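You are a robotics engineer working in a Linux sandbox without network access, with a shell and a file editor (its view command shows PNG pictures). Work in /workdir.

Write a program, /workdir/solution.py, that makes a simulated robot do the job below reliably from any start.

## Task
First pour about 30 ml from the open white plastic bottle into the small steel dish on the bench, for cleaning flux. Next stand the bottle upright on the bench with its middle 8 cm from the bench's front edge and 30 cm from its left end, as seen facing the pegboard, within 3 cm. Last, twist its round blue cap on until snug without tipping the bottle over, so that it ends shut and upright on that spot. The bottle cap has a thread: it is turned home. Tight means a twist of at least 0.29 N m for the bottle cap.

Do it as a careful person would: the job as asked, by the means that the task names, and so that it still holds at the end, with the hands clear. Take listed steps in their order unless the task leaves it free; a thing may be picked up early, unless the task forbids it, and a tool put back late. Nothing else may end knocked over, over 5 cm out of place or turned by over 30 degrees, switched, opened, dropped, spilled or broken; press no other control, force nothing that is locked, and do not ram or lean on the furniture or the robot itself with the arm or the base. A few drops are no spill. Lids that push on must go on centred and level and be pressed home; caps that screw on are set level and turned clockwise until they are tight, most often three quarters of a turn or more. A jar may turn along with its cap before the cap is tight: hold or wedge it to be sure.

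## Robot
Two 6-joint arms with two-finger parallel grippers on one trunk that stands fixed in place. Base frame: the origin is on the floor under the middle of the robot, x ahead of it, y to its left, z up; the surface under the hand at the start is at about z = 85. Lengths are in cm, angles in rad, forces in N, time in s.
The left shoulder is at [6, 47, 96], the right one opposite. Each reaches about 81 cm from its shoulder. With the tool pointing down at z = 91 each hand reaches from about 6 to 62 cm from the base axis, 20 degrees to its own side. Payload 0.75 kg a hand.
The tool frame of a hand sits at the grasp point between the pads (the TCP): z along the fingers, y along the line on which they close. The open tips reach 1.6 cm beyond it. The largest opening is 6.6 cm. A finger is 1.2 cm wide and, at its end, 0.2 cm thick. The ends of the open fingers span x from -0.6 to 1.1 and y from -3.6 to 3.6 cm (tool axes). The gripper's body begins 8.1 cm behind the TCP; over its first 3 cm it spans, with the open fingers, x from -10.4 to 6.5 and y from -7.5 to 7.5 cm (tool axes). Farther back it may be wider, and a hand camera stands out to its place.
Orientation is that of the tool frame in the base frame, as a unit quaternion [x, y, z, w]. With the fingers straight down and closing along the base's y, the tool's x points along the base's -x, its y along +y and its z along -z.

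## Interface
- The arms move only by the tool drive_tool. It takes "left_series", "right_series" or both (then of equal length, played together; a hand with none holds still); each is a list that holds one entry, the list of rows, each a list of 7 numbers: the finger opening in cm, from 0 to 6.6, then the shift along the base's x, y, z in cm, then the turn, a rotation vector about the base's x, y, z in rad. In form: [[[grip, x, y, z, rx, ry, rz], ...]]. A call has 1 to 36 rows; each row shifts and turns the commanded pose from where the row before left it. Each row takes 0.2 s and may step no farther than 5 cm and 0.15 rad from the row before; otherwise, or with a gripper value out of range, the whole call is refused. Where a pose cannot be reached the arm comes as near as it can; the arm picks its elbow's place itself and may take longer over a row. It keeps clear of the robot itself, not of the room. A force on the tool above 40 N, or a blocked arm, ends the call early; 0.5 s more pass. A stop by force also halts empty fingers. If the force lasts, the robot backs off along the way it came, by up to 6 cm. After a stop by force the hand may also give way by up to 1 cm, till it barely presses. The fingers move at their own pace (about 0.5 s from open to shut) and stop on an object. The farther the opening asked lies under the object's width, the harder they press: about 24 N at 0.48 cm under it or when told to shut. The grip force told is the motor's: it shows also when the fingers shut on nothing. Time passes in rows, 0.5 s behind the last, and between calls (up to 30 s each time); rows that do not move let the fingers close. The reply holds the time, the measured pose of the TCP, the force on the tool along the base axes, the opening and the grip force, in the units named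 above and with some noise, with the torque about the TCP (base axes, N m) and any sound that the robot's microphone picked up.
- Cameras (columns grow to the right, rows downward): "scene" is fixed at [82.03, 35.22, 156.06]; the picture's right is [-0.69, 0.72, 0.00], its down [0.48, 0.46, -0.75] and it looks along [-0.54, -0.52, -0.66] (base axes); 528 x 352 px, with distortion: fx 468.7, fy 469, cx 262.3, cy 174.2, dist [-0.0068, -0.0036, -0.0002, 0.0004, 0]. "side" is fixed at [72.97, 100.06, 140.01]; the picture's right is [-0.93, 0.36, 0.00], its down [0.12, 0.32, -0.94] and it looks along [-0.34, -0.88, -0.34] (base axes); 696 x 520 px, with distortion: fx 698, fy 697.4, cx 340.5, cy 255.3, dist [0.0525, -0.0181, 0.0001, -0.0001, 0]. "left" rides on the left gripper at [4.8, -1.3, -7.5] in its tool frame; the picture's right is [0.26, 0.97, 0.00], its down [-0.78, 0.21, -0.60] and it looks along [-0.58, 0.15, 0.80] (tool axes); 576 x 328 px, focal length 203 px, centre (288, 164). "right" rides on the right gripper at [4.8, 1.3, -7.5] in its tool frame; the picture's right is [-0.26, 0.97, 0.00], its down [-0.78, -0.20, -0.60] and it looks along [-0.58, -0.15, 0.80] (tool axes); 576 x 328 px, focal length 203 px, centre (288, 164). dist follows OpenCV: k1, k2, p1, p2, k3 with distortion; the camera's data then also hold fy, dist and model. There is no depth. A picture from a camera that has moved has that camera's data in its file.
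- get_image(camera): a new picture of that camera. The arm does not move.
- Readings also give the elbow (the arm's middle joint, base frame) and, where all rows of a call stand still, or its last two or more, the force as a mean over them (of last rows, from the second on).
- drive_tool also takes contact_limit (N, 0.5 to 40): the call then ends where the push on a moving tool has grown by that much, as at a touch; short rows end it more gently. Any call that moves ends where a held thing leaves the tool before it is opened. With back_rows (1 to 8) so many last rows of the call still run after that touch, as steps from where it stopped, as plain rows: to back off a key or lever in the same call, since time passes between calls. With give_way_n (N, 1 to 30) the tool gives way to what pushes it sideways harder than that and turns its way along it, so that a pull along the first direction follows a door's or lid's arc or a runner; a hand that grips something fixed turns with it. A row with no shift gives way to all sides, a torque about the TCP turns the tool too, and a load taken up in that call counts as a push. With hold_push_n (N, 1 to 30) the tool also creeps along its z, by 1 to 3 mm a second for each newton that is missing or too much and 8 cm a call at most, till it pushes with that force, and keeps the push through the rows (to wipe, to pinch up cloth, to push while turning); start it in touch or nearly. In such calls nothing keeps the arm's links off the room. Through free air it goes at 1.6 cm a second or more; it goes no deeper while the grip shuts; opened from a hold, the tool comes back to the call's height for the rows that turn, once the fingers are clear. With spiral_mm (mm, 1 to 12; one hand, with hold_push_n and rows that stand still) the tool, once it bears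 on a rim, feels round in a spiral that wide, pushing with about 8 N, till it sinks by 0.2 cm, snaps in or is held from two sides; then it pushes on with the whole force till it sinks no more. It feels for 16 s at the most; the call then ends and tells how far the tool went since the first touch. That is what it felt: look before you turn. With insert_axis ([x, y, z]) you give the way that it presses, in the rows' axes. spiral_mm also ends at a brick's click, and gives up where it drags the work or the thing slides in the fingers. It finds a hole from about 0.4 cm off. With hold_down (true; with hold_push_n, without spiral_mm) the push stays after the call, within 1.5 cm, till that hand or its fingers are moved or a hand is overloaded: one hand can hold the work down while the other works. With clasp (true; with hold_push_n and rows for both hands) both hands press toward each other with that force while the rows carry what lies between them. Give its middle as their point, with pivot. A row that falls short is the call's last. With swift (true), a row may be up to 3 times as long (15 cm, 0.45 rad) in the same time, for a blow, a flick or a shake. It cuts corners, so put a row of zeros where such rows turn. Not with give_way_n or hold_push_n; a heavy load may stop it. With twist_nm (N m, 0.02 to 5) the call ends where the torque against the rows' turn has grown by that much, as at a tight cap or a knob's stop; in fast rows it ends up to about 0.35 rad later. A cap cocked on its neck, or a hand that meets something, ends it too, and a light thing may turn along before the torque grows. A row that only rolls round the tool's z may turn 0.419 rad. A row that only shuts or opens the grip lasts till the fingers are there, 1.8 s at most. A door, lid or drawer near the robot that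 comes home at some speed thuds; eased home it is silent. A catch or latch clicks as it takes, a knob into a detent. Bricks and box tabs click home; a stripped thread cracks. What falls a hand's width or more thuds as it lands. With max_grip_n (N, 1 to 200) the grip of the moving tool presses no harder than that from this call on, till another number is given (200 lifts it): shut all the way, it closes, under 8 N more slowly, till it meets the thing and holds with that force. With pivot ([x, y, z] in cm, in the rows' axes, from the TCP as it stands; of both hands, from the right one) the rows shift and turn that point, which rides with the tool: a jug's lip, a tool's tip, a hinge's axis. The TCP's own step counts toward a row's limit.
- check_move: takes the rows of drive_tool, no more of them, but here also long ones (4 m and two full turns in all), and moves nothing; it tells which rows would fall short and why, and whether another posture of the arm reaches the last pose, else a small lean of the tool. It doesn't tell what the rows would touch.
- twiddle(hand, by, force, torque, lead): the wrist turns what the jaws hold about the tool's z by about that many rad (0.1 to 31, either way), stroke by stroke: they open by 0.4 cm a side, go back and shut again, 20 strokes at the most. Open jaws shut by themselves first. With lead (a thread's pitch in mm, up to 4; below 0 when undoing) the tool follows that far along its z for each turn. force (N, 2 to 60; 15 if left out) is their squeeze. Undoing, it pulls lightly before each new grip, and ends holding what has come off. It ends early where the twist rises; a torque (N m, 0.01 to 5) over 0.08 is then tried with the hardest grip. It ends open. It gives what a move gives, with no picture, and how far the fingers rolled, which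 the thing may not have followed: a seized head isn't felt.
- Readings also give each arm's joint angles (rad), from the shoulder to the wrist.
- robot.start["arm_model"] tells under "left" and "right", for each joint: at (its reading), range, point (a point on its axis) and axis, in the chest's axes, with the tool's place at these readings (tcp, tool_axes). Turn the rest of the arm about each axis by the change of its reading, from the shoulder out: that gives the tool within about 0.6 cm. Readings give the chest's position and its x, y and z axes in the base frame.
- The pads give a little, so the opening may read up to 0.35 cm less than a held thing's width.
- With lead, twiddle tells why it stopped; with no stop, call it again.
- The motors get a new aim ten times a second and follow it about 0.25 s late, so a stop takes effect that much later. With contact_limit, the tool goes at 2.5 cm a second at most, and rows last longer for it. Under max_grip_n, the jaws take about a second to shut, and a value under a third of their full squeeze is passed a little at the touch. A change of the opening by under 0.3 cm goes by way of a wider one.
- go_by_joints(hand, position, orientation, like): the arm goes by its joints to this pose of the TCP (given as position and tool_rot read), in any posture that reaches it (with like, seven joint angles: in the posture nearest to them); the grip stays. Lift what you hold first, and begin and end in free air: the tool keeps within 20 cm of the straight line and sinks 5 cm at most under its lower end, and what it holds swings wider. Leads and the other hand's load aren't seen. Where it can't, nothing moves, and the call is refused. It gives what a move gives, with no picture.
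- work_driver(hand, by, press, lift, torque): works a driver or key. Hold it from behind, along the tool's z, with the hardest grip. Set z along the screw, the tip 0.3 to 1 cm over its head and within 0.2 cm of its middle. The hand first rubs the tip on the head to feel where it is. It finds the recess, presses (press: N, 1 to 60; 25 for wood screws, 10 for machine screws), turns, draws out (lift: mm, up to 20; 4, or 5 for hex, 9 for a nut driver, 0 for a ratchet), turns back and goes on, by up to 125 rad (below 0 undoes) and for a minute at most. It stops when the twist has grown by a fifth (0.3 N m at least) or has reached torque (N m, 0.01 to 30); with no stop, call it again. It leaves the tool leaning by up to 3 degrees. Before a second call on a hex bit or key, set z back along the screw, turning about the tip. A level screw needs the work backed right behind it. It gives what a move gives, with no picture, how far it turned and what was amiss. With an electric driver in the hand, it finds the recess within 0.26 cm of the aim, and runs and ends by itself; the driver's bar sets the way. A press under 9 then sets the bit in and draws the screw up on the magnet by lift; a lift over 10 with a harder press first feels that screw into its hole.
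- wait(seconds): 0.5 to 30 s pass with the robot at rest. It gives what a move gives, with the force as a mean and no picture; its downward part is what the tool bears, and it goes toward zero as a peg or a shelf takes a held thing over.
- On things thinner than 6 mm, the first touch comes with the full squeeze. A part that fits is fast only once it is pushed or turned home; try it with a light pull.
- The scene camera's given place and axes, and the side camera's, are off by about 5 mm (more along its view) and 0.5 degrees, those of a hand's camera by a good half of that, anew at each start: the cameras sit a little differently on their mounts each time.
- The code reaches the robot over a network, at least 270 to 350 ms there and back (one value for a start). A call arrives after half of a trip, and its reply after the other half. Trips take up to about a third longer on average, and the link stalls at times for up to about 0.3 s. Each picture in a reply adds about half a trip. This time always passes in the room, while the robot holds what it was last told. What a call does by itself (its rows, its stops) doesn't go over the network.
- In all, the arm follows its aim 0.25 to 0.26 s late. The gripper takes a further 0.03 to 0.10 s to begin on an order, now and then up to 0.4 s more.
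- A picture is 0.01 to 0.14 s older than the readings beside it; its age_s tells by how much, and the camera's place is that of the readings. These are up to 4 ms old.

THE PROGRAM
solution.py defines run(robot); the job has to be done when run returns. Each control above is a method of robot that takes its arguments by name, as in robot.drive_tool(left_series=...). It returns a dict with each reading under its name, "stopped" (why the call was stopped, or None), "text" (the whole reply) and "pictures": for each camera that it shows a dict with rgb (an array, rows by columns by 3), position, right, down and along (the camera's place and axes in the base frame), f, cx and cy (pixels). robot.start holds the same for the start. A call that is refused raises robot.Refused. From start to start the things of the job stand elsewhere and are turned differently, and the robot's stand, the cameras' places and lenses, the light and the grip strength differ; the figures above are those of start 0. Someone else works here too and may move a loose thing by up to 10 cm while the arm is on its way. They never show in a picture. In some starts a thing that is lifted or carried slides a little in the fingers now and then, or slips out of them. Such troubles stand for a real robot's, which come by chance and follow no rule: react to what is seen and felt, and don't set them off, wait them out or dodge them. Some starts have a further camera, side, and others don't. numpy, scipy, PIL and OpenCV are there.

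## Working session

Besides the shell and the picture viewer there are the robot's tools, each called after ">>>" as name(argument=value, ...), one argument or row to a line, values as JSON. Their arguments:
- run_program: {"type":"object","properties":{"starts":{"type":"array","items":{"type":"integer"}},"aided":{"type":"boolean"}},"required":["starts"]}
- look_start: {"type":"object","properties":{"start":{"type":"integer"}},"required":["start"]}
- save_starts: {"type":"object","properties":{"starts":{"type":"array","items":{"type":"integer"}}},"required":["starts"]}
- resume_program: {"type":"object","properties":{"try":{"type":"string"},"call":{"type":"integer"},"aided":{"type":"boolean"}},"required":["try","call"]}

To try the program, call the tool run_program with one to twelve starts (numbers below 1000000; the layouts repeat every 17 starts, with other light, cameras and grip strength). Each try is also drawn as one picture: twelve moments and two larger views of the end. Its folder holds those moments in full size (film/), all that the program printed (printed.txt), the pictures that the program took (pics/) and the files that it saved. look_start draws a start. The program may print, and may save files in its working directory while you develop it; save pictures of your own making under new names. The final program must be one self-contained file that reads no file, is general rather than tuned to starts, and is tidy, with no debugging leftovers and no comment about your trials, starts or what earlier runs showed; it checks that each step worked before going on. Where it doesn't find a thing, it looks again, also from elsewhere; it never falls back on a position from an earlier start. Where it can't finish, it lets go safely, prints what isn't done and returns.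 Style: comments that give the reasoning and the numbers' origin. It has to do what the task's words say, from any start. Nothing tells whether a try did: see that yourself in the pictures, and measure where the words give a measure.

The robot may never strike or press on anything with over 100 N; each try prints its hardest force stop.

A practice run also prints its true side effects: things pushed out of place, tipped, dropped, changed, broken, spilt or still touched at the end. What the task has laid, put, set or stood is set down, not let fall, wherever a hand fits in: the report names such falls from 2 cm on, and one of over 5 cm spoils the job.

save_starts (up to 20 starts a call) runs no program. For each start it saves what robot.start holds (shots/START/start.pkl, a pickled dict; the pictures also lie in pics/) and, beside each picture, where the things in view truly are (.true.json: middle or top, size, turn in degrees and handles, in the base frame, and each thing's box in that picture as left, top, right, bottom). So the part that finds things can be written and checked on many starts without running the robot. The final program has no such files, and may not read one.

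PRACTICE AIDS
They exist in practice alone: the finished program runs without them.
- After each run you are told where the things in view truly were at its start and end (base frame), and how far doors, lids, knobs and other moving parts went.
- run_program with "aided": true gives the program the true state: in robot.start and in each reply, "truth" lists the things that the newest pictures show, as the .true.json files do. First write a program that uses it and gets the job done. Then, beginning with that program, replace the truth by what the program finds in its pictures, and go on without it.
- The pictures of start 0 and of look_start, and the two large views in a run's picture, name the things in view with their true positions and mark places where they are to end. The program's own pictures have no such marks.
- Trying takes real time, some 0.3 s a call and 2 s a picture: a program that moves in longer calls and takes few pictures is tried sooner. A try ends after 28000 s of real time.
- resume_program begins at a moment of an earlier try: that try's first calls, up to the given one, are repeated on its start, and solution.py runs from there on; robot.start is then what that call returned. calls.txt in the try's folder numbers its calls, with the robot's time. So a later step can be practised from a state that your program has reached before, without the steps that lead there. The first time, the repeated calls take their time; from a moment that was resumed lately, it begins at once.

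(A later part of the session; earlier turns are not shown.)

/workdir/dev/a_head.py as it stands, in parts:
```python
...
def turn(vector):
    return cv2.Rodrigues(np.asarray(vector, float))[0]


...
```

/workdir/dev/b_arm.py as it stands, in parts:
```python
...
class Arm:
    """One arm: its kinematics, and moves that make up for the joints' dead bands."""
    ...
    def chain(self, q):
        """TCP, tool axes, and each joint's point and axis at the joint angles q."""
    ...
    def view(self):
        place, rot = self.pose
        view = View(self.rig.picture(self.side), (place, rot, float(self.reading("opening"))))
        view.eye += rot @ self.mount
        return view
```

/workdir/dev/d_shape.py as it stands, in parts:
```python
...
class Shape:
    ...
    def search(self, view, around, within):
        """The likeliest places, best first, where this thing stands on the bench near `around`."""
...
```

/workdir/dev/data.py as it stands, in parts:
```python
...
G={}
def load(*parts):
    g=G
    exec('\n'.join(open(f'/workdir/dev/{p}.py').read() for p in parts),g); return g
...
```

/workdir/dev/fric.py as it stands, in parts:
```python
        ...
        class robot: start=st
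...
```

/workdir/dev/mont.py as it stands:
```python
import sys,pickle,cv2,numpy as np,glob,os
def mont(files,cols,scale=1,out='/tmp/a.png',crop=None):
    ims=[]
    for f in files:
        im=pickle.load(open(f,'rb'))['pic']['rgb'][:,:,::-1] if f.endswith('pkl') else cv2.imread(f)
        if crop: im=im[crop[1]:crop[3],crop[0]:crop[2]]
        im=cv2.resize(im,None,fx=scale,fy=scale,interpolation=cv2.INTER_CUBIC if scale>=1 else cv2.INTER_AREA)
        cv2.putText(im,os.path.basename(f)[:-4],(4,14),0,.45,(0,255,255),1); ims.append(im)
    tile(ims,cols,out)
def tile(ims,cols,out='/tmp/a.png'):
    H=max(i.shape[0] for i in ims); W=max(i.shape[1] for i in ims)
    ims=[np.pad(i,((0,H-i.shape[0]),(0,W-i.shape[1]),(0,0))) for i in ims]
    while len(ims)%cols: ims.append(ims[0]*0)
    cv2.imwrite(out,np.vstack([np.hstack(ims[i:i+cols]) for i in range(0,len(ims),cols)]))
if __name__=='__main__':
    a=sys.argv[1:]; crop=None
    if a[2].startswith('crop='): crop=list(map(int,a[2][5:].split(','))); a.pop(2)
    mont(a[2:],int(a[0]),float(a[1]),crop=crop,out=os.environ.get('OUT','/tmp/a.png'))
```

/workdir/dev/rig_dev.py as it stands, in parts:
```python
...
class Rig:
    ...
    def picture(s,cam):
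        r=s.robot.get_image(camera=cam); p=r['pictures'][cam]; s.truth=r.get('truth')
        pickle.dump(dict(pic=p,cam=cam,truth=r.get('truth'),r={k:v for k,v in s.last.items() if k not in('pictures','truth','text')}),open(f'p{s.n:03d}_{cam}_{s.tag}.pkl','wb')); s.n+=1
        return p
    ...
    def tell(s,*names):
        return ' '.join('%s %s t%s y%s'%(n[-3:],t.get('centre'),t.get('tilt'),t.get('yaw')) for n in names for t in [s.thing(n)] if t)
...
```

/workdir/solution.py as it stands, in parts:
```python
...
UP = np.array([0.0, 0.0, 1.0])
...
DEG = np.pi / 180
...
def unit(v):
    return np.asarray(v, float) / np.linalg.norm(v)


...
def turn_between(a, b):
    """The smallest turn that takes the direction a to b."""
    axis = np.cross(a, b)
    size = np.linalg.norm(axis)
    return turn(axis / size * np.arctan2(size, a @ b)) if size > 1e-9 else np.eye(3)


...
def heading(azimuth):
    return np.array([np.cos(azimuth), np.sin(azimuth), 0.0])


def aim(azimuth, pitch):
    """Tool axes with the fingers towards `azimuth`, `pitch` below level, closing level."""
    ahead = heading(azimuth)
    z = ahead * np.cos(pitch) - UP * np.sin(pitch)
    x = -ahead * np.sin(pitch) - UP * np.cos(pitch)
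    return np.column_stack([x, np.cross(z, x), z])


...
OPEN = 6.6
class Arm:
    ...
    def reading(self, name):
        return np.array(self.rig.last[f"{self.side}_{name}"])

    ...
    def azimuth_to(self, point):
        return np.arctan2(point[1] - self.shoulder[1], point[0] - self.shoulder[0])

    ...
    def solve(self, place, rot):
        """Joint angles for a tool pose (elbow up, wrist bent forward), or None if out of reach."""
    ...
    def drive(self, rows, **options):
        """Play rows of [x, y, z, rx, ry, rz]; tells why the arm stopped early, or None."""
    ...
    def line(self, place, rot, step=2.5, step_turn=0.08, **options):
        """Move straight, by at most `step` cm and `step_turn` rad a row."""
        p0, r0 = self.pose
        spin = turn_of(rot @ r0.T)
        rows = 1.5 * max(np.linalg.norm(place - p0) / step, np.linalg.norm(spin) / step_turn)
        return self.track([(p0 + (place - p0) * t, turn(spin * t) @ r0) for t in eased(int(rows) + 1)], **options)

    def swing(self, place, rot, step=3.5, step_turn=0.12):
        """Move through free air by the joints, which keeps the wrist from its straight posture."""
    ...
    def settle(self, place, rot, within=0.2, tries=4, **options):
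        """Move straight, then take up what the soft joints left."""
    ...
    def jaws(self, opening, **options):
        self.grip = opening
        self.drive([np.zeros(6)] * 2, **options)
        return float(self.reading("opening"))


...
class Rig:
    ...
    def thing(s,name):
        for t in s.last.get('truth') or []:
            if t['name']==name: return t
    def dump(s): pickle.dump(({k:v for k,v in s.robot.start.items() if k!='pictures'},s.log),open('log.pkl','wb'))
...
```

```bash
cd /workdir && cat > dev/e5.py <<'EOF'
B,C='alcohol bottle','bottle cap'
def r2(v): return np.round(v,2)
class Job:
    def __init__(s,robot):
        s.g=g=Rig(robot); s.L,s.R=g.left,g.right
        s.b=np.array(g.thing(B)['centre']); s.d=np.array(g.thing('steel dish')['centre']); s.c=np.array(g.thing(C)['centre'])
        s.goal=np.array([s.c[0],s.c[1]+10,85.])
    def say(s,tag,A,*x):
        r=s.g.last; print('%.0f'%r['time_s'],tag,r2(A.pose[0]),'F',A.reading('wrist_force'),'T',A.reading('wrist_torque'),'o',A.reading('opening'),*x)
    def hold_pose(s,seen,az,pitch,h,back=0,up=0):
        return seen.foot+seen.axis*(h+up)-back*heading(az),turn_between(UP,seen.axis)@aim(az,pitch)
    def choose(s,foot,pitch,h,clear):
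        best=None; L=s.L; seen=Seen(foot,UP,1)
        for az in np.arange(-120,41,5)*DEG:
            Q=[L.solve(*s.hold_pose(seen,az,pitch,h,*o)) for o in((0,0),(8,3.5),(4,1),(0,8))]+[L.solve(foot+UP*18-heading(az)*9,aim(az,50*DEG))]
            if any(q is None for q in Q): continue
            gap=min(np.linalg.norm((foot-heading(az)*k-s.d)[:2]) for k in(8,11,14,17))
            cost=-min(min(q[4] for q in Q),.6)*3+abs(az+20*DEG)*.5+(max(0,10-gap) if clear else 0)
            if best is None or cost<best[0]: best=cost,az,gap
        print('az',best[1]/DEG,'gap',best[2]); return best[1]
    def grasp(s,foot,pitch,h,clear):
        L,g=s.L,s.g; az=s.choose(foot,pitch,h,clear); g.tag='grasp'
        L.swing(foot+UP*18-heading(az)*9,aim(az,50*DEG))
        seen=BOTTLE.search(L.view(),foot,14)[0]; s.say('hi',L,r2(seen.foot),r2(seen.axis/DEG)[:2],r2(seen.match))
        for back,up in((8,3.5),(4,1),(0,0),(0,0)):
            pose=s.hold_pose(seen,az,pitch,h,back,up)
            if back==8: L.swing(*pose)
            L.settle(*pose,within=.5 if back==8 else .15,step=1.5)
            seen=BOTTLE.search(L.view(),seen.foot,3)[0]; s.say('near',L,r2(seen.foot),r2(seen.axis/DEG)[:2],r2(seen.match),g.tell(B))
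        s.up,s.floor,s.pitch=seen.axis,seen.foot[2],pitch
        L.jaws(0); seen=BOTTLE.fit(L.view(),seen.foot,seen.axis); p,R=L.pose
        s.held=Seen((seen.foot-p)@R,seen.axis@R,seen.match); s.say('shut',L,r2(s.held.foot),r2(s.held.axis),r2(seen.match),g.tell(B)); s.az=az
    def holding(s,foot,axis,az,tilt=0):
        R=aim(az,s.pitch+tilt); R=turn_between(R@s.held.axis,axis)@R
        return foot-R@s.held.foot,R
    def place(s):
        L,g=s.L,s.g; g.tag='place'; p,R=L.pose; L.line(p+UP*7,R)
        az=s.choose(s.goal,s.pitch,6.5,False); foot=np.r_[s.goal[:2],s.floor]
        L.swing(*s.holding(foot+UP*7,s.up,az),step=2,step_turn=.06)
        p,R=L.pose; seen=BOTTLE.fit(L.view(),p+R@s.held.foot,R@s.held.axis); s.held=Seen((seen.foot-p)@R,seen.axis@R,seen.match); s.say('over',L,r2(s.held.foot),r2(s.held.axis),r2(seen.match),g.tell(B))
        L.settle(*s.holding(foot+UP*1.5,s.up,az),within=.3)
        for i in range(10):
            z=L.pose[0][2]; p,R=L.pose; L.line(p-UP*.35,R); t=[t for t in g.last.get('truth',[]) if t['name']==B][0]
            s.say('down',L,r2(z-L.pose[0][2]),t['centre'],t['tilt'],r2(L.lead*1e3))
            if z-L.pose[0][2]<.12 and i>0: break
        L.jaws(OPEN); p,R=L.pose; seen=BOTTLE.fit(L.view(),p+R@s.held.foot,R@s.held.axis); s.say('open',L,r2(seen.foot),g.tell(B))
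        L.line(p-heading(az)*8+UP*3.5,R); return seen.foot
    def pick_cap(s):
        R,g=s.R,s.g; g.tag='cap'; az=R.azimuth_to(s.goal); c=np.r_[s.c[:2],85]
        R.swing(c+UP*20-heading(az)*3,aim(az,90*DEG)); v=R.view(); seen=CAP_TOP.search(v,c,14)[0]
        b=BOTTLE.search(v,s.goal,5); s.say('hi',R,r2(seen.foot),r2(seen.axis/DEG)[:2],[(r2(x.foot),r2(x.axis/DEG)[:2],r2(x.match)) for x in b[:1]])
        R.settle(seen.foot+UP*7,aim(az,90*DEG),within=.4); A=[];T=[];U=[]
        for k,roll in enumerate((-.9,1.8,-.9)):
            n=int(abs(roll)/.3+.5); R.drive([np.r_[0,0,0,R.pose[1][:,2]*roll/n]]*n)
            x=CAP_TOP.search(R.view(),seen.foot,3)[0]; A.append(np.c_[np.eye(3),-R.pose[1][:,:2]]); T.append(x.foot+x.axis*1.6); U.append(x.axis)
        sol=np.linalg.lstsq(np.vstack(A),np.concatenate(T),rcond=None)[0]; R.mount=np.r_[sol[3:],0]; up=unit(np.mean(U,0))
        print('mount',r2(R.mount),r2(np.array(U)[:,:2]/DEG).tolist()); top=sol[:3]
        for h in(3,.5,.5):
            R.settle(top+up*h,turn_between(UP,up)@aim(az,90*DEG),within=.1,step=1)
            x=CAP_TOP.fit(R.view(),top-up*1.6,up); top=x.foot+x.axis*1.6; s.say('low',R,r2(top),r2(x.axis/DEG)[:2],r2(x.match),g.tell(C))
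        R.jaws(0); p,Rm=R.pose; x=CAP_TOP.fit(R.view(),top-up*1.6,up); s.say('shut',R,r2((x.foot+x.axis*1.6-p)@Rm),r2(x.axis@Rm/DEG),r2(x.match),g.tell(C))
        R.line(p+UP*16,Rm); p,Rm2=R.pose; x=CAP_TOP.fit(R.view(),p+Rm2@((x.foot-R.pose[0]+UP*16)@Rm)*0+Rm2[:,2]*2.1,-Rm2[:,2]); s.cap=Seen((x.foot-p)@Rm2,x.axis@Rm2,x.match)
        s.say('lifted',R,r2(s.cap.foot),r2(s.cap.axis/DEG),r2(x.match),g.tell(C)); s.raz=az; s.rup=up
    def over(s):
        R,g=s.R,s.g; g.tag='over'; Rm=turn_between(UP,s.rup)@aim(s.raz,90*DEG)
        foot=s.b2
        for h in(5,2,1,1):
            R.settle(foot+s.rup*(12.8+h)-Rm@s.cap.foot,Rm,within=.1); v=R.view(); s.L.view()
            x=BOTTLE.search(v,foot,3)[0]; s.say('over',R,r2(x.foot),r2(x.foot+x.axis*12.8),r2(x.axis/DEG)[:2],r2(x.match),g.tell(C,B))
            tb,tc=np.array(g.thing(B)['centre']),np.array(g.thing(C)['centre'])
            foot=R.pose[0]+R.pose[1]@s.cap.foot+(tb-UP*6.4)-(tc-UP*.8)
def run(robot):
    s=Job(robot); g=s.g
    s.R.swing(np.array([25,-25,112.]),aim(.5,90*DEG))
    s.grasp(np.r_[s.b[:2],85],28*DEG,6.5,False); s.b2=s.place(); s.grasp(s.b2,14*DEG,5.8,True)
    s.pick_cap(); s.over(); g.tag='x'; g.picture('side'); g.dump()
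EOF
cat > mk.sh <<'EOF'
#!/bin/sh
# ./mk.sh part... -> solution.py
cd /workdir/dev; for p in "$@"; do cat $p.py; done > ../solution.py; python3 -m py_compile ../solution.py
EOF
chmod +x mk.sh; ./mk.sh a_head c_view d_shape b_arm rig_dev e5
```

```text
(no output)
```

>>> run_program(
  starts=[0],
  aided=true,
)

```text
start 0: the program ran to its end; ended at 113 s after 94 calls; force stops 0; side effects: alcohol is still touched; alcohol/cap is still touched; picture: runs/008_start0/film.png
truly, at the start (base frame, cm): alcohol bottle middle [48.3, -4.0, 91.4], turned 78.0 degrees; steel dish middle [37.6, 10.8, 86.6], turned -155.0 degrees; bench left end top [46.0, 0.0, 85.0], turned -90.0 degrees; bottle cap middle [35.0, -20.0, 85.8], turned -90.0 degrees; spare memory chip middle [55.2, -16.5, 85.8], turned -95.0 degrees; windowed chip middle [55.3, -22.2, 85.9], turned -92.0 degrees; flux brush middle [54.2, -3.2, 86.0], turned -86.0 degrees; chip tray middle [57.2, -20.0, 85.4], turned -90.0 degrees; tester socket lever middle [58.5, -31.1, 90.1], turned to 0.0 degrees (shut 0.0, open 85.0); spare memory chip middle [59.2, -16.5, 85.8], turned -86.0 degrees; windowed chip middle [59.1, -22.2, 85.9], turned -87.0 degrees; test key middle [59.2, -37.0, 87.8], slid to -0.0 (shut 0.0, open 0.2); memory chip tester middle [61.7, -34.0, 87.2], turned -90.0 degrees; block battery middle [65.1, -26.4, 85.8], turned -6.0 degrees; cartridge middle [65.9, -7.7, 86.0], turned -85.0 degrees; cartridge middle [65.9, -0.2, 86.0], turned -93.0 degrees
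truly, at the end (base frame, cm): alcohol bottle middle [34.0, -11.6, 91.4], turned 79.0 degrees; steel dish middle [37.6, 10.8, 86.6], turned -155.0 degrees; bench left end top [46.0, 0.0, 85.0], turned -90.0 degrees; bottle cap middle [34.3, -11.1, 99.5], turned -89.0 degrees; flux brush middle [54.2, -3.2, 86.0], turned -86.0 degrees; spare memory chip middle [55.2, -16.5, 85.8], turned -95.0 degrees; windowed chip middle [55.3, -22.2, 85.9], turned -92.0 degrees; chip tray middle [57.2, -20.0, 85.4], turned -90.0 degrees; spare memory chip middle [59.2, -16.5, 85.8], turned -86.0 degrees; windowed chip middle [59.1, -22.2, 85.9], turned -87.0 degrees; tester socket lever middle [58.5, -31.1, 90.1], turned to 0.0 degrees (shut 0.0, open 85.0); cartridge middle [65.9, -7.7, 86.0], turned -85.0 degrees; cartridge middle [65.9, -0.2, 86.0], turned -93.0 degrees; block battery middle [65.1, -26.4, 85.8], turned -6.0 degrees; test key middle [59.2, -37.0, 87.8], slid to -0.0 (shut 0.0, open 0.2); memory chip tester middle [61.7, -34.0, 87.2], turned -90.0 degrees
truly, parts that move: tester socket lever turns from 0 (shut) to 85 (open) degrees: 0 at the start, 0 to 0 on the way, 0 at the end; test key slides from 0 (shut) to 2 (open) mm: -0 at the start, -0 to -0 on the way, -0 at the end; eraser drawer slides from 0 (shut) to 85 (open) mm: 0 at the start, 0 to 0 on the way, 0 at the end; eraser start key slides from 0 (shut) to 2 (open) mm: -0 at the start, -0 to -0 on the way, -0 at the end; eraser timer dial turns from 0 (shut) to 270 (open) degrees: 0 at the start, 0 to 0 on the way, 0 at the end
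0
53 near [31.6  -8.98 92.44] F [  2.1 -19.9  -7.9] T [ 0.04 -0.08  0.39] o 6.6 [ 35.1  -10.11  85.28] [ 0.16 -1.66] 0.51 tle [34.1, -11.4, 91.4] t0 y78.0
56 near [ 35.17 -10.25  91.05] F [-3.7 19.2  4.8] T [-0.02 -0.1   0.  ] o 6.6 [ 34.9  -10.17  85.15] [-0.67 -2.71] 0.48 tle [34.1, -11.4, 91.4] t0 y78.0
58 near [ 34.76 -10.46  90.91] F [-3.  17.9  4.2] T [-0.07  0.34 -0.29] o 6.6 [ 35.1  -10.22  85.28] [-1.3  -2.64] 0.48 tle [34.1, -11.4, 91.4] t0 y78.0
60 shut [ 34.75 -10.49  90.91] F [-1.4 10.4  3.1] T [ 0.03  0.33 -0.28] o 5.0 [5.49 0.07 1.5 ] [-0.97  0.01 -0.24] 0.46 tle [34.1, -11.4, 91.4] t0 y78.0
63 hi [ 33.29 -22.25 104.06] F [-11.8 -10.1  -5.7] T [-0.19  0.29 -0.05] o 6.61 [ 35.68 -20.75  85.08] [2.42 0.99] [(array([ 35.29, -12.15,  84.72]), array([-1.89,  1.61]), np.float64(0.61))]
mount [-0.11 -0.11  0.  ] [[0.64, 3.06], [1.28, 0.85], [1.96, 1.69]]
78 low [ 35.49 -20.17  89.46] F [11.6 11.6 -3.9] T [ 0.25 -0.27 -0.04] o 6.61 [ 35.43 -20.05  86.32] [1.91 0.8 ] 0.97 cap [35.0, -20.0, 85.8] t0 y-90.0
83 low [ 35.51 -19.98  86.85] F [-9.6 -7.7  1.9] T [-0.25  0.27  0.04] o 6.61 [ 35.35 -19.96  86.31] [0.93 0.75] 0.97 cap [35.0, -20.0, 85.8] t0 y-90.0
88 low [ 35.47 -19.99  86.86] F [12.9  4.7 -1.1] T [ 0.04  0.43 -0.09] o 6.52 [ 35.32 -19.97  86.3 ] [0.94 0.85] 0.96 cap [35.0, -20.0, 85.8] t0 y-90.0
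90 shut [ 35.16 -19.66  86.82] F [ 9.2  7.3 -0.8] T [-0.2   0.27 -0.01] o 2.67 [ 0.13 -0.14  0.54] [  1.28  -0.42 -57.28] 0.86 cap [34.8, -19.9, 85.8] t0 y-90.0
93 lifted [ 35.22 -19.56 102.47] F [-0.2 -1.  -9.6] T [ 0.2  -0.24 -0.05] o 2.67 [ 0.14 -0.12  2.02] [  0.55  -1.21 -57.28] 0.8 cap [34.8, -19.8, 101.6] t1 y-89.0
99 over [ 35.29  -9.36 104.97] F [-4.5 -5.6  0.2] T [-0.31  0.13 -0.03] o 2.67 [ 34.75 -12.04  84.89] [ 34.6  -11.46  97.68] [-0.66  2.59] 0.67 cap [34.9, -9.7, 104.0] t1 y-89.0 tle [34.0, -11.5, 91.4] t0 y79.0
104 over [ 34.79 -10.54 101.67] F [4.5 7.6 7. ] T [-0.33  0.17 -0.04] o 2.67 [ 34.6  -11.69  84.94] [ 34.56 -11.73  97.74] [-0.2  -0.17] 0.44 cap [34.4, -10.8, 100.6] t1 y-89.0 tle [34.0, -11.6, 91.4] t0 y79.0
107 over [ 34.77 -10.94 100.65] F [13.5 20.2  5.9] T [-0.21  0.25 -0.03] o 2.67 [ 34.71 -11.84  85.  ] [ 34.58 -11.54  97.79] [-0.58  1.38] 0.54 cap [34.4, -11.3, 99.7] t1 y-89.0 tle [34.0, -11.6, 91.4] t0 y79.0
111 over [ 34.62 -10.84 100.5 ] F [-12.9 -14.5  -4.8] T [-0.36  0.13 -0.02] o 2.67 [ 35.05 -10.22  85.57] [ 35.76 -10.11  98.35] [3.17 0.46] 0.2 cap [34.3, -11.1, 99.5] t1 y-89.0 tle [34.0, -11.6, 91.4] t0 y79.0
```

```bash
cd /workdir && head -32 runs/008_start0/printed.txt | cut -c1-200; tail -3 runs/008_start0/calls.txt; ls runs/008_start0/*.pkl | tail -12; python3 dev/mont.py 3 0.9 runs/008_start0/p02[1-6]*.pkl
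```

```text
az -20.0 gap 10.308488900822699
5 hi [ 39.67  -0.81 102.35] F [ 1.9 -3.1  6.9] T [0.31 0.28 0.25] o 6.59 [48.52 -2.36 84.81] [-1.35 -2.42] 0.53
9 near [40.83  0.17 94.76] F [ 1.4 -2.8  4.6] T [ 0.13 -0.08  0.39] o 6.59 [49.98 -2.55 85.29] [-0.93 -2.26] 0.61 tle [48.3, -4.0, 91.4] t0 y78.0
13 near [46.09 -1.43 92.67] F [-10.2  13.8   1.7] T [ 0.2  -0.22  0.32] o 6.59 [49.54 -2.62 85.15] [-0.6  -2.44] 0.58 tle [48.3, -4.0, 91.4] t0 y78.0
17 near [49.6  -2.88 91.68] F [-5.8 12.8 -0.7] T [-0.17  0.17 -0.39] o 6.59 [49.17 -2.66 85.04] [-0.88 -2.93] 0.48 tle [48.3, -4.0, 91.4] t0 y78.0
20 near [49.02 -2.98 91.42] F [  8.5 -11.9  -5.5] T [-0.17  0.03 -0.43] o 6.59 [49.11 -2.71 85.04] [-0.69 -2.59] 0.49 tle [48.3, -4.0, 91.4] t0 y78.0
22 shut [48.95 -2.93 91.41] F [ 6.3 -9.5  1. ] T [-0.05 -0.03 -0.18] o 5.02 [5.7  0.02 2.94] [-0.89  0.01 -0.46] 0.44 tle [48.3, -3.9, 91.4] t0 y78.0
az -20.0 gap 20.704272731151686
28 over [ 34.99 -10.41  99.  ] F [-4.6 22.7 -2.2] T [-0.14 -0.09 -0.43] o 5.02 [5.68 0.02 2.97] [-0.89  0.01 -0.46] 0.44 tle [34.4, -11.4, 99.1] t2 y78.0
31 down [ 34.65 -10.26  92.72] F [ 1.4 -3.4  4.8] T [ 0.15 -0.02  0.46] o 5.02 0.37 [34.0, -11.2, 92.7] 1 [-0.12 20.    5.   -3.   -6.    3.  ]
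32 down [ 34.64 -10.24  92.41] F [ 1.  -2.8  4.2] T [ 0.17 -0.01  0.46] o 5.02 0.31 [34.0, -11.2, 92.4] 1 [-0.64 20.    5.   -3.   -6.    3.  ]
33 down [ 34.62 -10.2   92.03] F [ 0.7 -3.9  3.6] T [ 0.15 -0.04  0.43] o 5.02 0.38 [33.9, -11.1, 92.0] 1 [-1.06 20.    5.   -3.   -6.    3.  ]
34 down [ 34.61 -10.24  91.62] F [0.3 0.5 3.3] T [ 0.17 -0.05  0.42] o 5.02 0.41 [33.9, -11.2, 91.6] 1 [-1.05 20.    5.   -3.   -5.68  3.  ]
35 down [ 34.61 -10.25  91.46] F [ 0.  -5.3  5.7] T [0.21 0.04 0.43] o 5.02 0.16 [33.9, -11.2, 91.4] 1 [-0.91 20.    5.   -3.   -5.36  3.  ]
36 down [ 34.62 -10.3   91.47] F [-0.2 -2.9  7.2] T [0.26 0.02 0.45] o 5.02 -0.01 [33.9, -11.2, 91.4] 2 [-0.56 20.    5.   -3.   -6.    3.  ]
37 open [ 34.62 -10.29  91.21] F [-0.4 -0.6  3.9] T [ 0.09 -0.19  0.05] o 6.6 [ 34.95 -10.09  85.07] tle [34.1, -11.4, 91.4] t0 y78.0
az -20.0 gap 20.807487521967964
42 hi [ 26.29  -7.17 102.9 ] F [-0.9  0.5 -8.4] T [-0.33 -0.18 -0.24] o 6.6 [34.76 -9.5  84.82] [-1.95 -3.46] 0.52
47 near [26.99 -7.02 94.27] F [ 0.6 -2.8  4.7] T [ 0.03 -0.12  0.41] o 6.6 [35.28 -9.92 85.41] [ 0.55 -2.27] 0.57 tle [34.1, -11.4, 91.4] t0 y78.0
53 near [31.6  -8.98 92.44] F [  2.1 -19.9  -7.9] T [ 0.04 -0.08  0.39] o 6.6 [ 35.1  -10.11  85.28] [ 0.16 -1.66] 0.51 tle [34.1, -11.4, 91.4] t0 y78.0
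56 near [ 35.17 -10.25  91.05] F [-3.7 19.2  4.8] T [-0.02 -0.1   0.  ] o 6.6 [ 34.9  -10.17  85.15] [-0.67 -2.71] 0.48 tle [34.1, -11.4, 91.4] t0 y78.0
58 near [ 34.76 -10.46  90.91] F [-3.  17.9  4.2] T [-0.07  0.34 -0.29] o 6.6 [ 35.1  -10.22  85.28] [-1.3  -2.64] 0.48 tle [34.1, -11.4, 91.4] t0 y78.0
60 shut [ 34.75 -10.49  90.91] F [-1.4 10.4  3.1] T [ 0.03  0.33 -0.28] o 5.0 [5.49 0.07 1.5 ] [-0.97  0.01 -0.24] 0.46 tle [34.1, -11.4, 91.4] t0 y78.0
63 hi [ 33.29 -22.25 104.06] F [-11.8 -10.1  -5.7] T [-0.19  0.29 -0.05] o 6.61 [ 35.68 -20.75  85.08] [2.42 0.99] [(array([ 35.29, -12.15,  84.72]), array([-1.89,  1.61]), np.float64(0.61))]
mount [-0.11 -0.11  0.  ] [[0.64, 3.06], [1.28, 0.85], [1.96, 1.69]]
78 low [ 35.49 -20.17  89.46] F [11.6 11.6 -3.9] T [ 0.25 -0.27 -0.04] o 6.61 [ 35.43 -20.05  86.32] [1.91 0.8 ] 0.97 cap [35.0, -20.0, 85.8] t0 y-90.0
83 low [ 35.51 -19.98  86.85] F [-9.6 -7.7  1.9] T [-0.25  0.27  0.04] o 6.61 [ 35.35 -19.96  86.31] [0.93 0.75] 0.97 cap [35.0, -20.0, 85.8] t0 y-90.0
88 low [ 35.47 -19.99  86.86] F [12.9  4.7 -1.1] T [ 0.04  0.43 -0.09] o 6.52 [ 35.32 -19.97  86.3 ] [0.94 0.85] 0.96 cap [35.0, -20.0, 85.8] t0 y-90.0
90 shut [ 35.16 -19.66  86.82] F [ 9.2  7.3 -0.8] T [-0.2   0.27 -0.01] o 2.67 [ 0.13 -0.14  0.54] [  1.28  -0.42 -57.28] 0.86 cap [34.8, -19.9, 85.8] t0 y-90.0
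93 lifted [ 35.22 -19.56 102.47] F [-0.2 -1.  -9.6] T [ 0.2  -0.24 -0.05] o 2.67 [ 0.14 -0.12  2.02] [  0.55  -1.21 -57.28] 0.8 cap [34.8, -19.8, 101.6] t1 y-89.0
99 over [ 35.29  -9.36 104.97] F [-4.5 -5.6  0.2] T [-0.31  0.13 -0.03] o 2.67 [ 34.75 -12.04  84.89] [ 34.6  -11.46  97.68] [-0.66  2.59] 0.67 cap [34.9, -9.7, 104.0] t1 y-89.0 tle [34.0, -11.5, 91.4
104 over [ 34.79 -10.54 101.67] F [4.5 7.6 7. ] T [-0.33  0.17 -0.04] o 2.67 [ 34.6  -11.69  84.94] [ 34.56 -11.73  97.74] [-0.2  -0.17] 0.44 cap [34.4, -10.8, 100.6] t1 y-89.0 tle [34.0, -11.6, 91.4]
92 111.2 s get_image
93 111.7 s get_image
94 112.5 s get_image
runs/008_start0/p020_right_cap.pkl
runs/008_start0/p021_right_cap.pkl
runs/008_start0/p022_right_cap.pkl
runs/008_start0/p023_right_over.pkl
runs/008_start0/p024_left_over.pkl
runs/008_start0/p025_right_over.pkl
runs/008_start0/p026_left_over.pkl
runs/008_start0/p027_right_over.pkl
runs/008_start0/p028_left_over.pkl
runs/008_start0/p029_right_over.pkl
runs/008_start0/p030_left_over.pkl
runs/008_start0/p031_side_x.pkl
```

View /tmp/a.png

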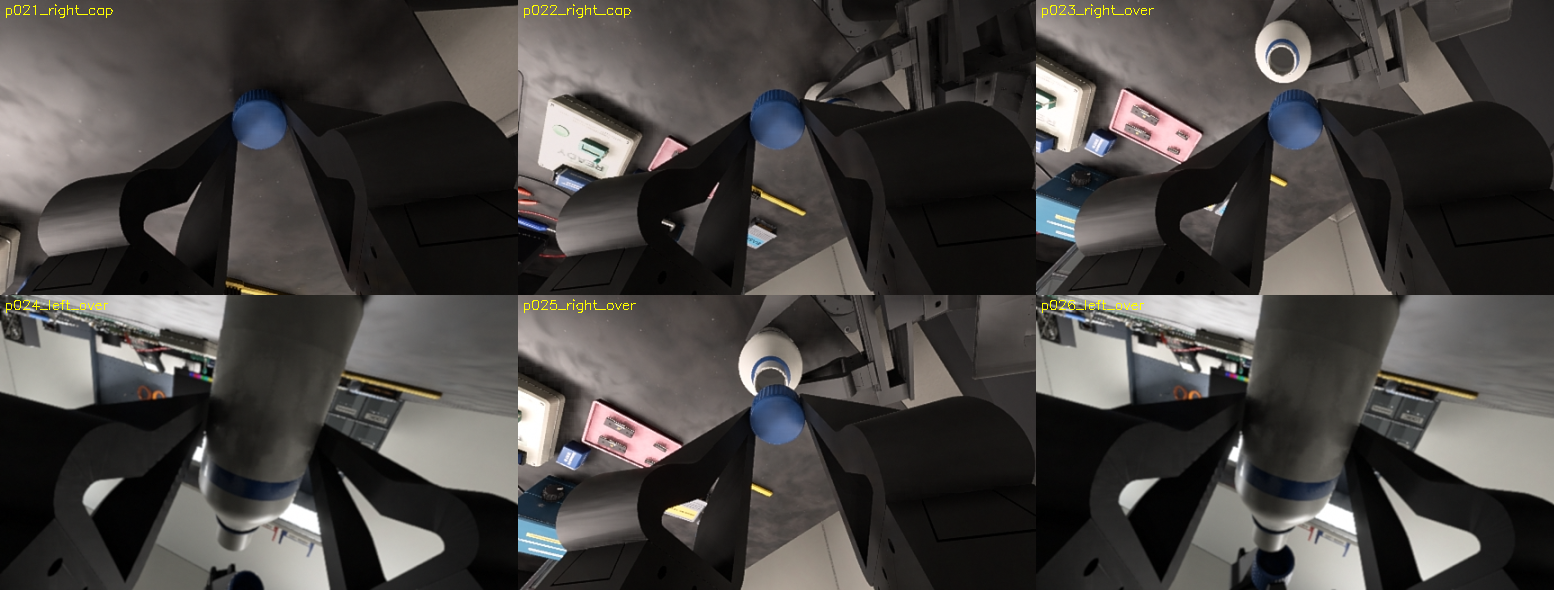

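```bash
cd /workdir && cat > dev/jl.py <<'EOF'
import sys; sys.path.insert(0,'/workdir/dev')
from data import *
globals().update(load('a_head','b_arm'))
def series(run,side):
    st,log=pickle.load(open(run+'/log.pkl','rb'))
    class X: pass
    g=X(); g.robot=X(); g.robot.start=st; g.last=st; A=Arm(g,side)
    G['JOINT_LOW']=np.full(6,-9); G['JOINT_HIGH']=np.full(6,9)
    p,R=A.chain(A.joints)[:2]; out=[(A.joints,A.joints,None,'')]
    for name,kw,r in log:
        g.last=r
        if name!='drive_tool' or side+'_series' not in kw: continue
        tr=[]
        for row in kw[side+'_series'][0]: p=p+row[1:4]; R=turn(row[4:])@R; tr.append(A.solve(p,R))
        out.append((A.solve(p,R),A.joints,np.array(tr),r))
    return out
if __name__=='__main__':
    o=series(sys.argv[1],sys.argv[2]); np.set_printoptions(suppress=True,linewidth=200,formatter={'float':lambda x:'%6.1f'%x})
    for a,b in list(zip(o,o[1:]))[int(sys.argv[3]):int(sys.argv[4])]:
        print('%3.0f n%2d'%(b[3]['time_s'],len(b[2])),'dcmd',(b[0]-a[0])*1e3,'dq',(b[1]-a[1])*1e3,'cmd-q',(b[0]-b[1])*1e3)
EOF
python3 dev/jl.py runs/008_start0 right 7 40
```

```text
 76 n 1 dcmd [   0.5    2.1   12.8    4.4   -6.2   12.5] dq [   1.0    3.0    0.0    0.0   -5.0    9.0] cmd-q [  10.9   16.1   -1.6  -15.3  -11.0   21.1]
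 77 n 1 dcmd [  -6.3  -36.2    5.0    1.3   -3.6    3.0] dq [   0.0    0.0    2.0    0.0   -6.0    5.0] cmd-q [   4.6  -20.1    1.3  -14.0   -8.6   19.1]
 78 n 1 dcmd [  -2.0   -3.7    0.2   -0.8   16.9   -8.2] dq [  -1.0   -5.0    3.0    0.0    9.0   -4.0] cmd-q [   3.5  -18.8   -1.5  -14.9   -0.7   14.9]
 80 n 4 dcmd [   8.1   79.7   37.5   -6.7  -92.4   12.6] dq [   0.0   40.0   39.0    0.0  -84.0    2.0] cmd-q [  11.6   20.9   -3.0  -21.6   -9.1   25.5]
 81 n 1 dcmd [   3.0    1.5  -14.4   -1.1   16.0    3.5] dq [   1.0    2.0    0.0    0.0    6.0    2.0] cmd-q [  13.7   20.4  -17.4  -22.6    0.9   27.0]
 82 n 1 dcmd [  -2.0    0.7   -4.5   -0.5    0.4    0.3] dq [   2.0    2.0    0.0    0.0    1.0    0.0] cmd-q [   9.7   19.1  -21.9  -23.2    0.3   27.4]
 83 n 1 dcmd [  -3.6   -5.6   -3.8    6.7  -12.3   -6.6] dq [  -2.0    0.0   -7.0    0.0   -3.0   -2.0] cmd-q [   8.1   13.5  -18.7  -16.5   -9.1   22.8]
 85 n 1 dcmd [   7.0    0.5   11.6   -5.1   12.2   12.4] dq [   0.0    0.0    0.0    0.0    3.0    9.0] cmd-q [  15.1   14.1   -7.1  -21.6    0.2   26.2]
 86 n 1 dcmd [   2.9   -7.9    3.4    0.8  -16.5  -10.5] dq [   2.0    0.0    0.0   -2.0   -5.0  -12.0] cmd-q [  16.0    6.2   -3.7  -18.8  -11.3   27.7]
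 87 n 1 dcmd [   3.4   -8.3    2.3    2.2   15.5   18.1] dq [   0.0    0.0    0.0    0.0    5.0   19.0] cmd-q [  19.4   -2.2   -1.4  -16.6   -0.8   26.8]
 88 n 1 dcmd [   1.5  -11.2    3.5    1.7  -16.9  -15.5] dq [   2.0   -2.0    1.0   -4.0   -3.0    0.0] cmd-q [  19.0  -11.3    1.2  -10.9  -14.8   11.3]
 90 n 2 dcmd [   0.0    0.0    0.0    0.0    0.0    0.0] dq [   8.0    0.0    4.0    7.0   -5.0   -4.0] cmd-q [  11.0  -11.3   -2.8  -17.9   -9.8   15.3]
 93 n10 dcmd [   0.1 -164.0 -342.5    4.0  503.1  -14.3] dq [   2.0 -148.0 -337.0    0.0  497.0   -5.0] cmd-q [   9.0  -27.3   -8.3  -13.8   -3.6    6.1]
 96 n 7 dcmd [ 152.6  345.6 -539.9    4.1  232.0  156.1] dq [ 150.0  312.0 -539.0    4.0  232.0  149.0] cmd-q [  11.6    6.3   -9.3  -13.8   -3.6   13.2]
 97 n 1 dcmd [   0.8  -49.9   12.9    3.2  -17.1    6.4] dq [   2.0   -7.0   -2.0    3.0  -10.0   13.0] cmd-q [  10.3  -36.5    5.6  -13.5  -10.8    6.6]
 98 n 1 dcmd [  -5.8   -4.9    8.9   -3.5   15.2  -16.2] dq [   0.0  -11.0    9.0   -3.0    5.0   -7.0] cmd-q [   4.5  -30.5    5.5  -14.1   -0.5   -2.6]
 99 n 1 dcmd [  -0.3   45.1  -11.0    6.3   -0.3    6.4] dq [  -2.0    2.0    3.0    3.0    0.0   -1.0] cmd-q [   6.2   12.7   -8.5  -10.8   -0.8    4.8]
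101 n 3 dcmd [  -9.0 -114.7  243.9   -3.8 -172.8  -10.5] dq [  -7.0  -73.0  232.0    2.0 -168.0   -7.0] cmd-q [   4.2  -29.0    3.4  -16.5   -5.6    1.3]
102 n 1 dcmd [   2.0    0.3  -12.1   -2.0   22.3    4.1] dq [   0.0   -2.0    2.0   -3.0   14.0    0.0] cmd-q [   6.2  -26.7  -10.7  -15.6    2.7    5.4]
103 n 1 dcmd [   3.1   23.2   -4.3    7.3  -16.2   -1.5] dq [   2.0    0.0   -5.0    0.0   -3.0    3.0] cmd-q [   7.3   -3.5  -10.0   -8.2  -10.6    0.9]
104 n 1 dcmd [  -6.0    6.2   15.2    1.7   -3.4   -2.5] dq [  -2.0    0.0    2.0    3.0   -9.0   -1.0] cmd-q [   3.3    2.6    3.2   -9.5   -5.0   -0.6]
107 n 1 dcmd [  -3.8  -37.2   39.5   -7.3  -25.8   -2.0] dq [  -3.0   -2.0   36.0   -5.0  -22.0   -4.0] cmd-q [   2.5  -32.5    6.7  -11.8   -8.8    1.4]
109 n 1 dcmd [   7.7    5.7    2.9    7.7   -5.7    8.6] dq [   0.0   -1.0    7.0    8.0  -11.0    0.0] cmd-q [  10.2  -25.8    2.6  -12.1   -3.5   10.0]
110 n 1 dcmd [   2.1   24.6  -13.9  -11.3   15.1    0.2] dq [   5.0    0.0    2.0   -8.0    9.0    4.0] cmd-q [   7.3   -1.2  -13.3  -15.4    2.6    6.2]
111 n 1 dcmd [  -5.9   12.2   -4.5    8.6  -14.7   -6.2] dq [  -2.0    0.0   -2.0    2.0   -5.0    0.0] cmd-q [   3.3   11.0  -15.8   -8.7   -7.1   -0.1]
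```

```bash
cd /workdir && cat > dev/e6.py <<'EOF'
B,C='alcohol bottle','bottle cap'
def run(robot):
    g=Rig(robot) if 'arm_model' in robot.start else None
    def show(tag,r):
        T={t['name']:t for t in r.get('truth') or []}
        print(tag,'%.1f'%r['time_s'],r['right_position'],r['right_joint angles'][-1],'F',r['right_wrist_force'],'T',r['right_wrist_torque'],r['right_opening'],[{k:v for k,v in T[n].items() if k not in('name','size','box','foot_top_z')} for n in (B,C) if n in T],r['stopped'])
        print('    ',[l for l in r['text'].split('\n') if not l.startswith(('left_','right_','chest','time_s','truth'))][:8])
    print(list(robot.start))
    z=[[0.]*7]
    r=robot.drive_tool(right_series=[z*3],hold_push_n=5,spiral_mm=6); show('spiral',r)
    for c in('left','right','side'): cv2.imwrite(f'a_{c}.png',robot.get_image(camera=c)['pictures'][c]['rgb'][:,:,::-1])
    r=robot.twiddle(hand='right',by=12,force=15,torque=0.4,lead=3); show('twiddle',r)
    for c in('left','right','side'): cv2.imwrite(f'b_{c}.png',robot.get_image(camera=c)['pictures'][c]['rgb'][:,:,::-1])
    r=robot.wait(seconds=.5); show('end',r)
EOF
./mk.sh a_head c_view d_shape b_arm rig_dev e6
```

```text
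(no output)
```

>>> resume_program(
  try="runs/008_start0",
  call=91,
  aided=true,
)

```text
start 0: the program ran to its end; ended at 155 s after 9 calls; force stops 0; side effects: alcohol is still touched; picture: runs/009_start0/film.png
truly, at the start (base frame, cm): alcohol bottle middle [48.3, -4.0, 91.4], turned 78.0 degrees; steel dish middle [37.6, 10.8, 86.6], turned -155.0 degrees; bench left end top [46.0, 0.0, 85.0], turned -90.0 degrees; bottle cap middle [35.0, -20.0, 85.8], turned -90.0 degrees; spare memory chip middle [55.2, -16.5, 85.8], turned -95.0 degrees; windowed chip middle [55.3, -22.2, 85.9], turned -92.0 degrees; flux brush middle [54.2, -3.2, 86.0], turned -86.0 degrees; chip tray middle [57.2, -20.0, 85.4], turned -90.0 degrees; tester socket lever middle [58.5, -31.1, 90.1], turned to 0.0 degrees (shut 0.0, open 85.0); spare memory chip middle [59.2, -16.5, 85.8], turned -86.0 degrees; windowed chip middle [59.1, -22.2, 85.9], turned -87.0 degrees; test key middle [59.2, -37.0, 87.8], slid to -0.0 (shut 0.0, open 0.2); memory chip tester middle [61.7, -34.0, 87.2], turned -90.0 degrees; block battery middle [65.1, -26.4, 85.8], turned -6.0 degrees; cartridge middle [65.9, -7.7, 86.0], turned -85.0 degrees; cartridge middle [65.9, -0.2, 86.0], turned -93.0 degrees
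truly, at the end (base frame, cm): alcohol bottle middle [33.4, -11.5, 91.6], turned 77.0 degrees; steel dish middle [37.6, 10.8, 86.6], turned -155.0 degrees; bench left end top [46.0, 0.0, 85.0], turned -90.0 degrees; flux brush middle [54.2, -3.2, 86.0], turned -86.0 degrees; spare memory chip middle [55.2, -16.5, 85.8], turned -95.0 degrees; windowed chip middle [55.3, -22.2, 85.9], turned -92.0 degrees; chip tray middle [57.2, -20.0, 85.4], turned -90.0 degrees; spare memory chip middle [59.2, -16.5, 85.8], turned -86.0 degrees; bottle cap middle [48.9, -33.4, 85.8], turned -33.0 degrees; windowed chip middle [59.1, -22.2, 85.9], turned -87.0 degrees; tester socket lever middle [58.5, -31.1, 90.1], turned to 0.0 degrees (shut 0.0, open 85.0); cartridge middle [65.9, -7.7, 86.0], turned -85.0 degrees; cartridge middle [65.9, -0.2, 86.0], turned -93.0 degrees; block battery middle [65.1, -26.4, 85.8], turned -6.0 degrees; test key middle [59.2, -37.0, 87.8], slid to -0.0 (shut 0.0, open 0.2); memory chip tester middle [61.7, -34.0, 87.2], turned -90.0 degrees
truly, parts that move: tester socket lever turns from 0 (shut) to 85 (open) degrees: 0 at the start, 0 to 0 on the way, 0 at the end; test key slides from 0 (shut) to 2 (open) mm: -0 at the start, -0 to -0 on the way, -0 at the end; eraser drawer slides from 0 (shut) to 85 (open) mm: 0 at the start, 0 to 0 on the way, 0 at the end; eraser timer dial turns from 0 (shut) to 270 (open) degrees: 0 at the start, 0 to 0 on the way, 0 at the end
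['stopped', 'text', 'time_s', 'left_position', 'left_tool_rot', 'left_wrist_force', 'left_wrist_torque', 'left_opening', 'left_finger_force', 'left_joint angles', 'left_elbow', 'right_position', 'right_tool_rot', 'right_wrist_force', 'right_wrist_torque', 'right_opening', 'right_finger_force', 'right_joint angles', 'right_elbow', "right joints allow a turn about the tool's z of", 'chest position', 'chest axes', 'truth', 'pictures', 'arm_model']
spiral 129.2 [34.86, -10.56, 99.27] 0.0 F [-9.5, -18.0, 1.2] T [0.18, -0.06, 0.06] 2.65 [{'centre': [33.8, -11.7, 91.4], 'yaw': 79.0, 'tilt': 0}, {'centre': [34.4, -10.8, 98.4], 'yaw': -86.0, 'tilt': 15}] None
     ["right joints allow a turn about the tool's z of: [2.967, -2.967]", 'the right tool went since the first touch: [-0.07, -0.02, -0.3]']
twiddle 151.7 [35.18, -12.67, 99.25] 3.007 F [-1.7, -1.9, 1.0] T [-0.17, 0.27, -0.01] 0.01 [{'centre': [33.4, -11.5, 91.6], 'yaw': 77.0, 'tilt': 12}, {'centre': [48.9, -33.4, 85.8], 'yaw': -33.0, 'tilt': 0}] the grip shut on nothing
     ['heard: thud', 'fingers rolled: 2.618', 'strokes: 2', 'stopped: the grip shut on nothing']
end 154.4 [35.18, -12.64, 99.25] 3.007 F [-1.0, -1.3, 0.4] T [-0.14, 0.21, -0.01] 0.01 [{'centre': [33.4, -11.5, 91.6], 'yaw': 77.0, 'tilt': 12}, {'centre': [48.9, -33.4, 85.8], 'yaw': -33.0, 'tilt': 0}] None
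     []
```

```bash
cd /workdir && rm /tmp/a.png; python3 - <<'EOF'
import sys,pickle,cv2; sys.path.insert(0,'dev')
from mont import tile
def c(f,x,y,k):
    im=pickle.load(open(f,'rb'))['pic']['rgb'][:,:,::-1] if f.endswith('pkl') else cv2.imread(f)
    im=im[max(0,y-k):y+k,x-k:x+k]; return cv2.resize(im,None,fx=170/k,fy=170/k,interpolation=cv2.INTER_CUBIC)
r='runs/008_start0/'
tile([c(r+'p023_right_over.pkl',275,55,42),c(r+'p025_right_over.pkl',283,100,70),c(r+'p027_right_over.pkl',283,110,70),c(r+'p026_left_over.pkl',262,278,50),
c(r+'p030_left_over.pkl',262,278,50),c('runs/009_start0/a_left.png',262,278,50),c('runs/009_start0/a_right.png',283,110,70),cv2.resize(cv2.imread('runs/009_start0/a_side.png')[120:400,250:530],(340,340))],4)
EOF
```

```text
(no output)
```

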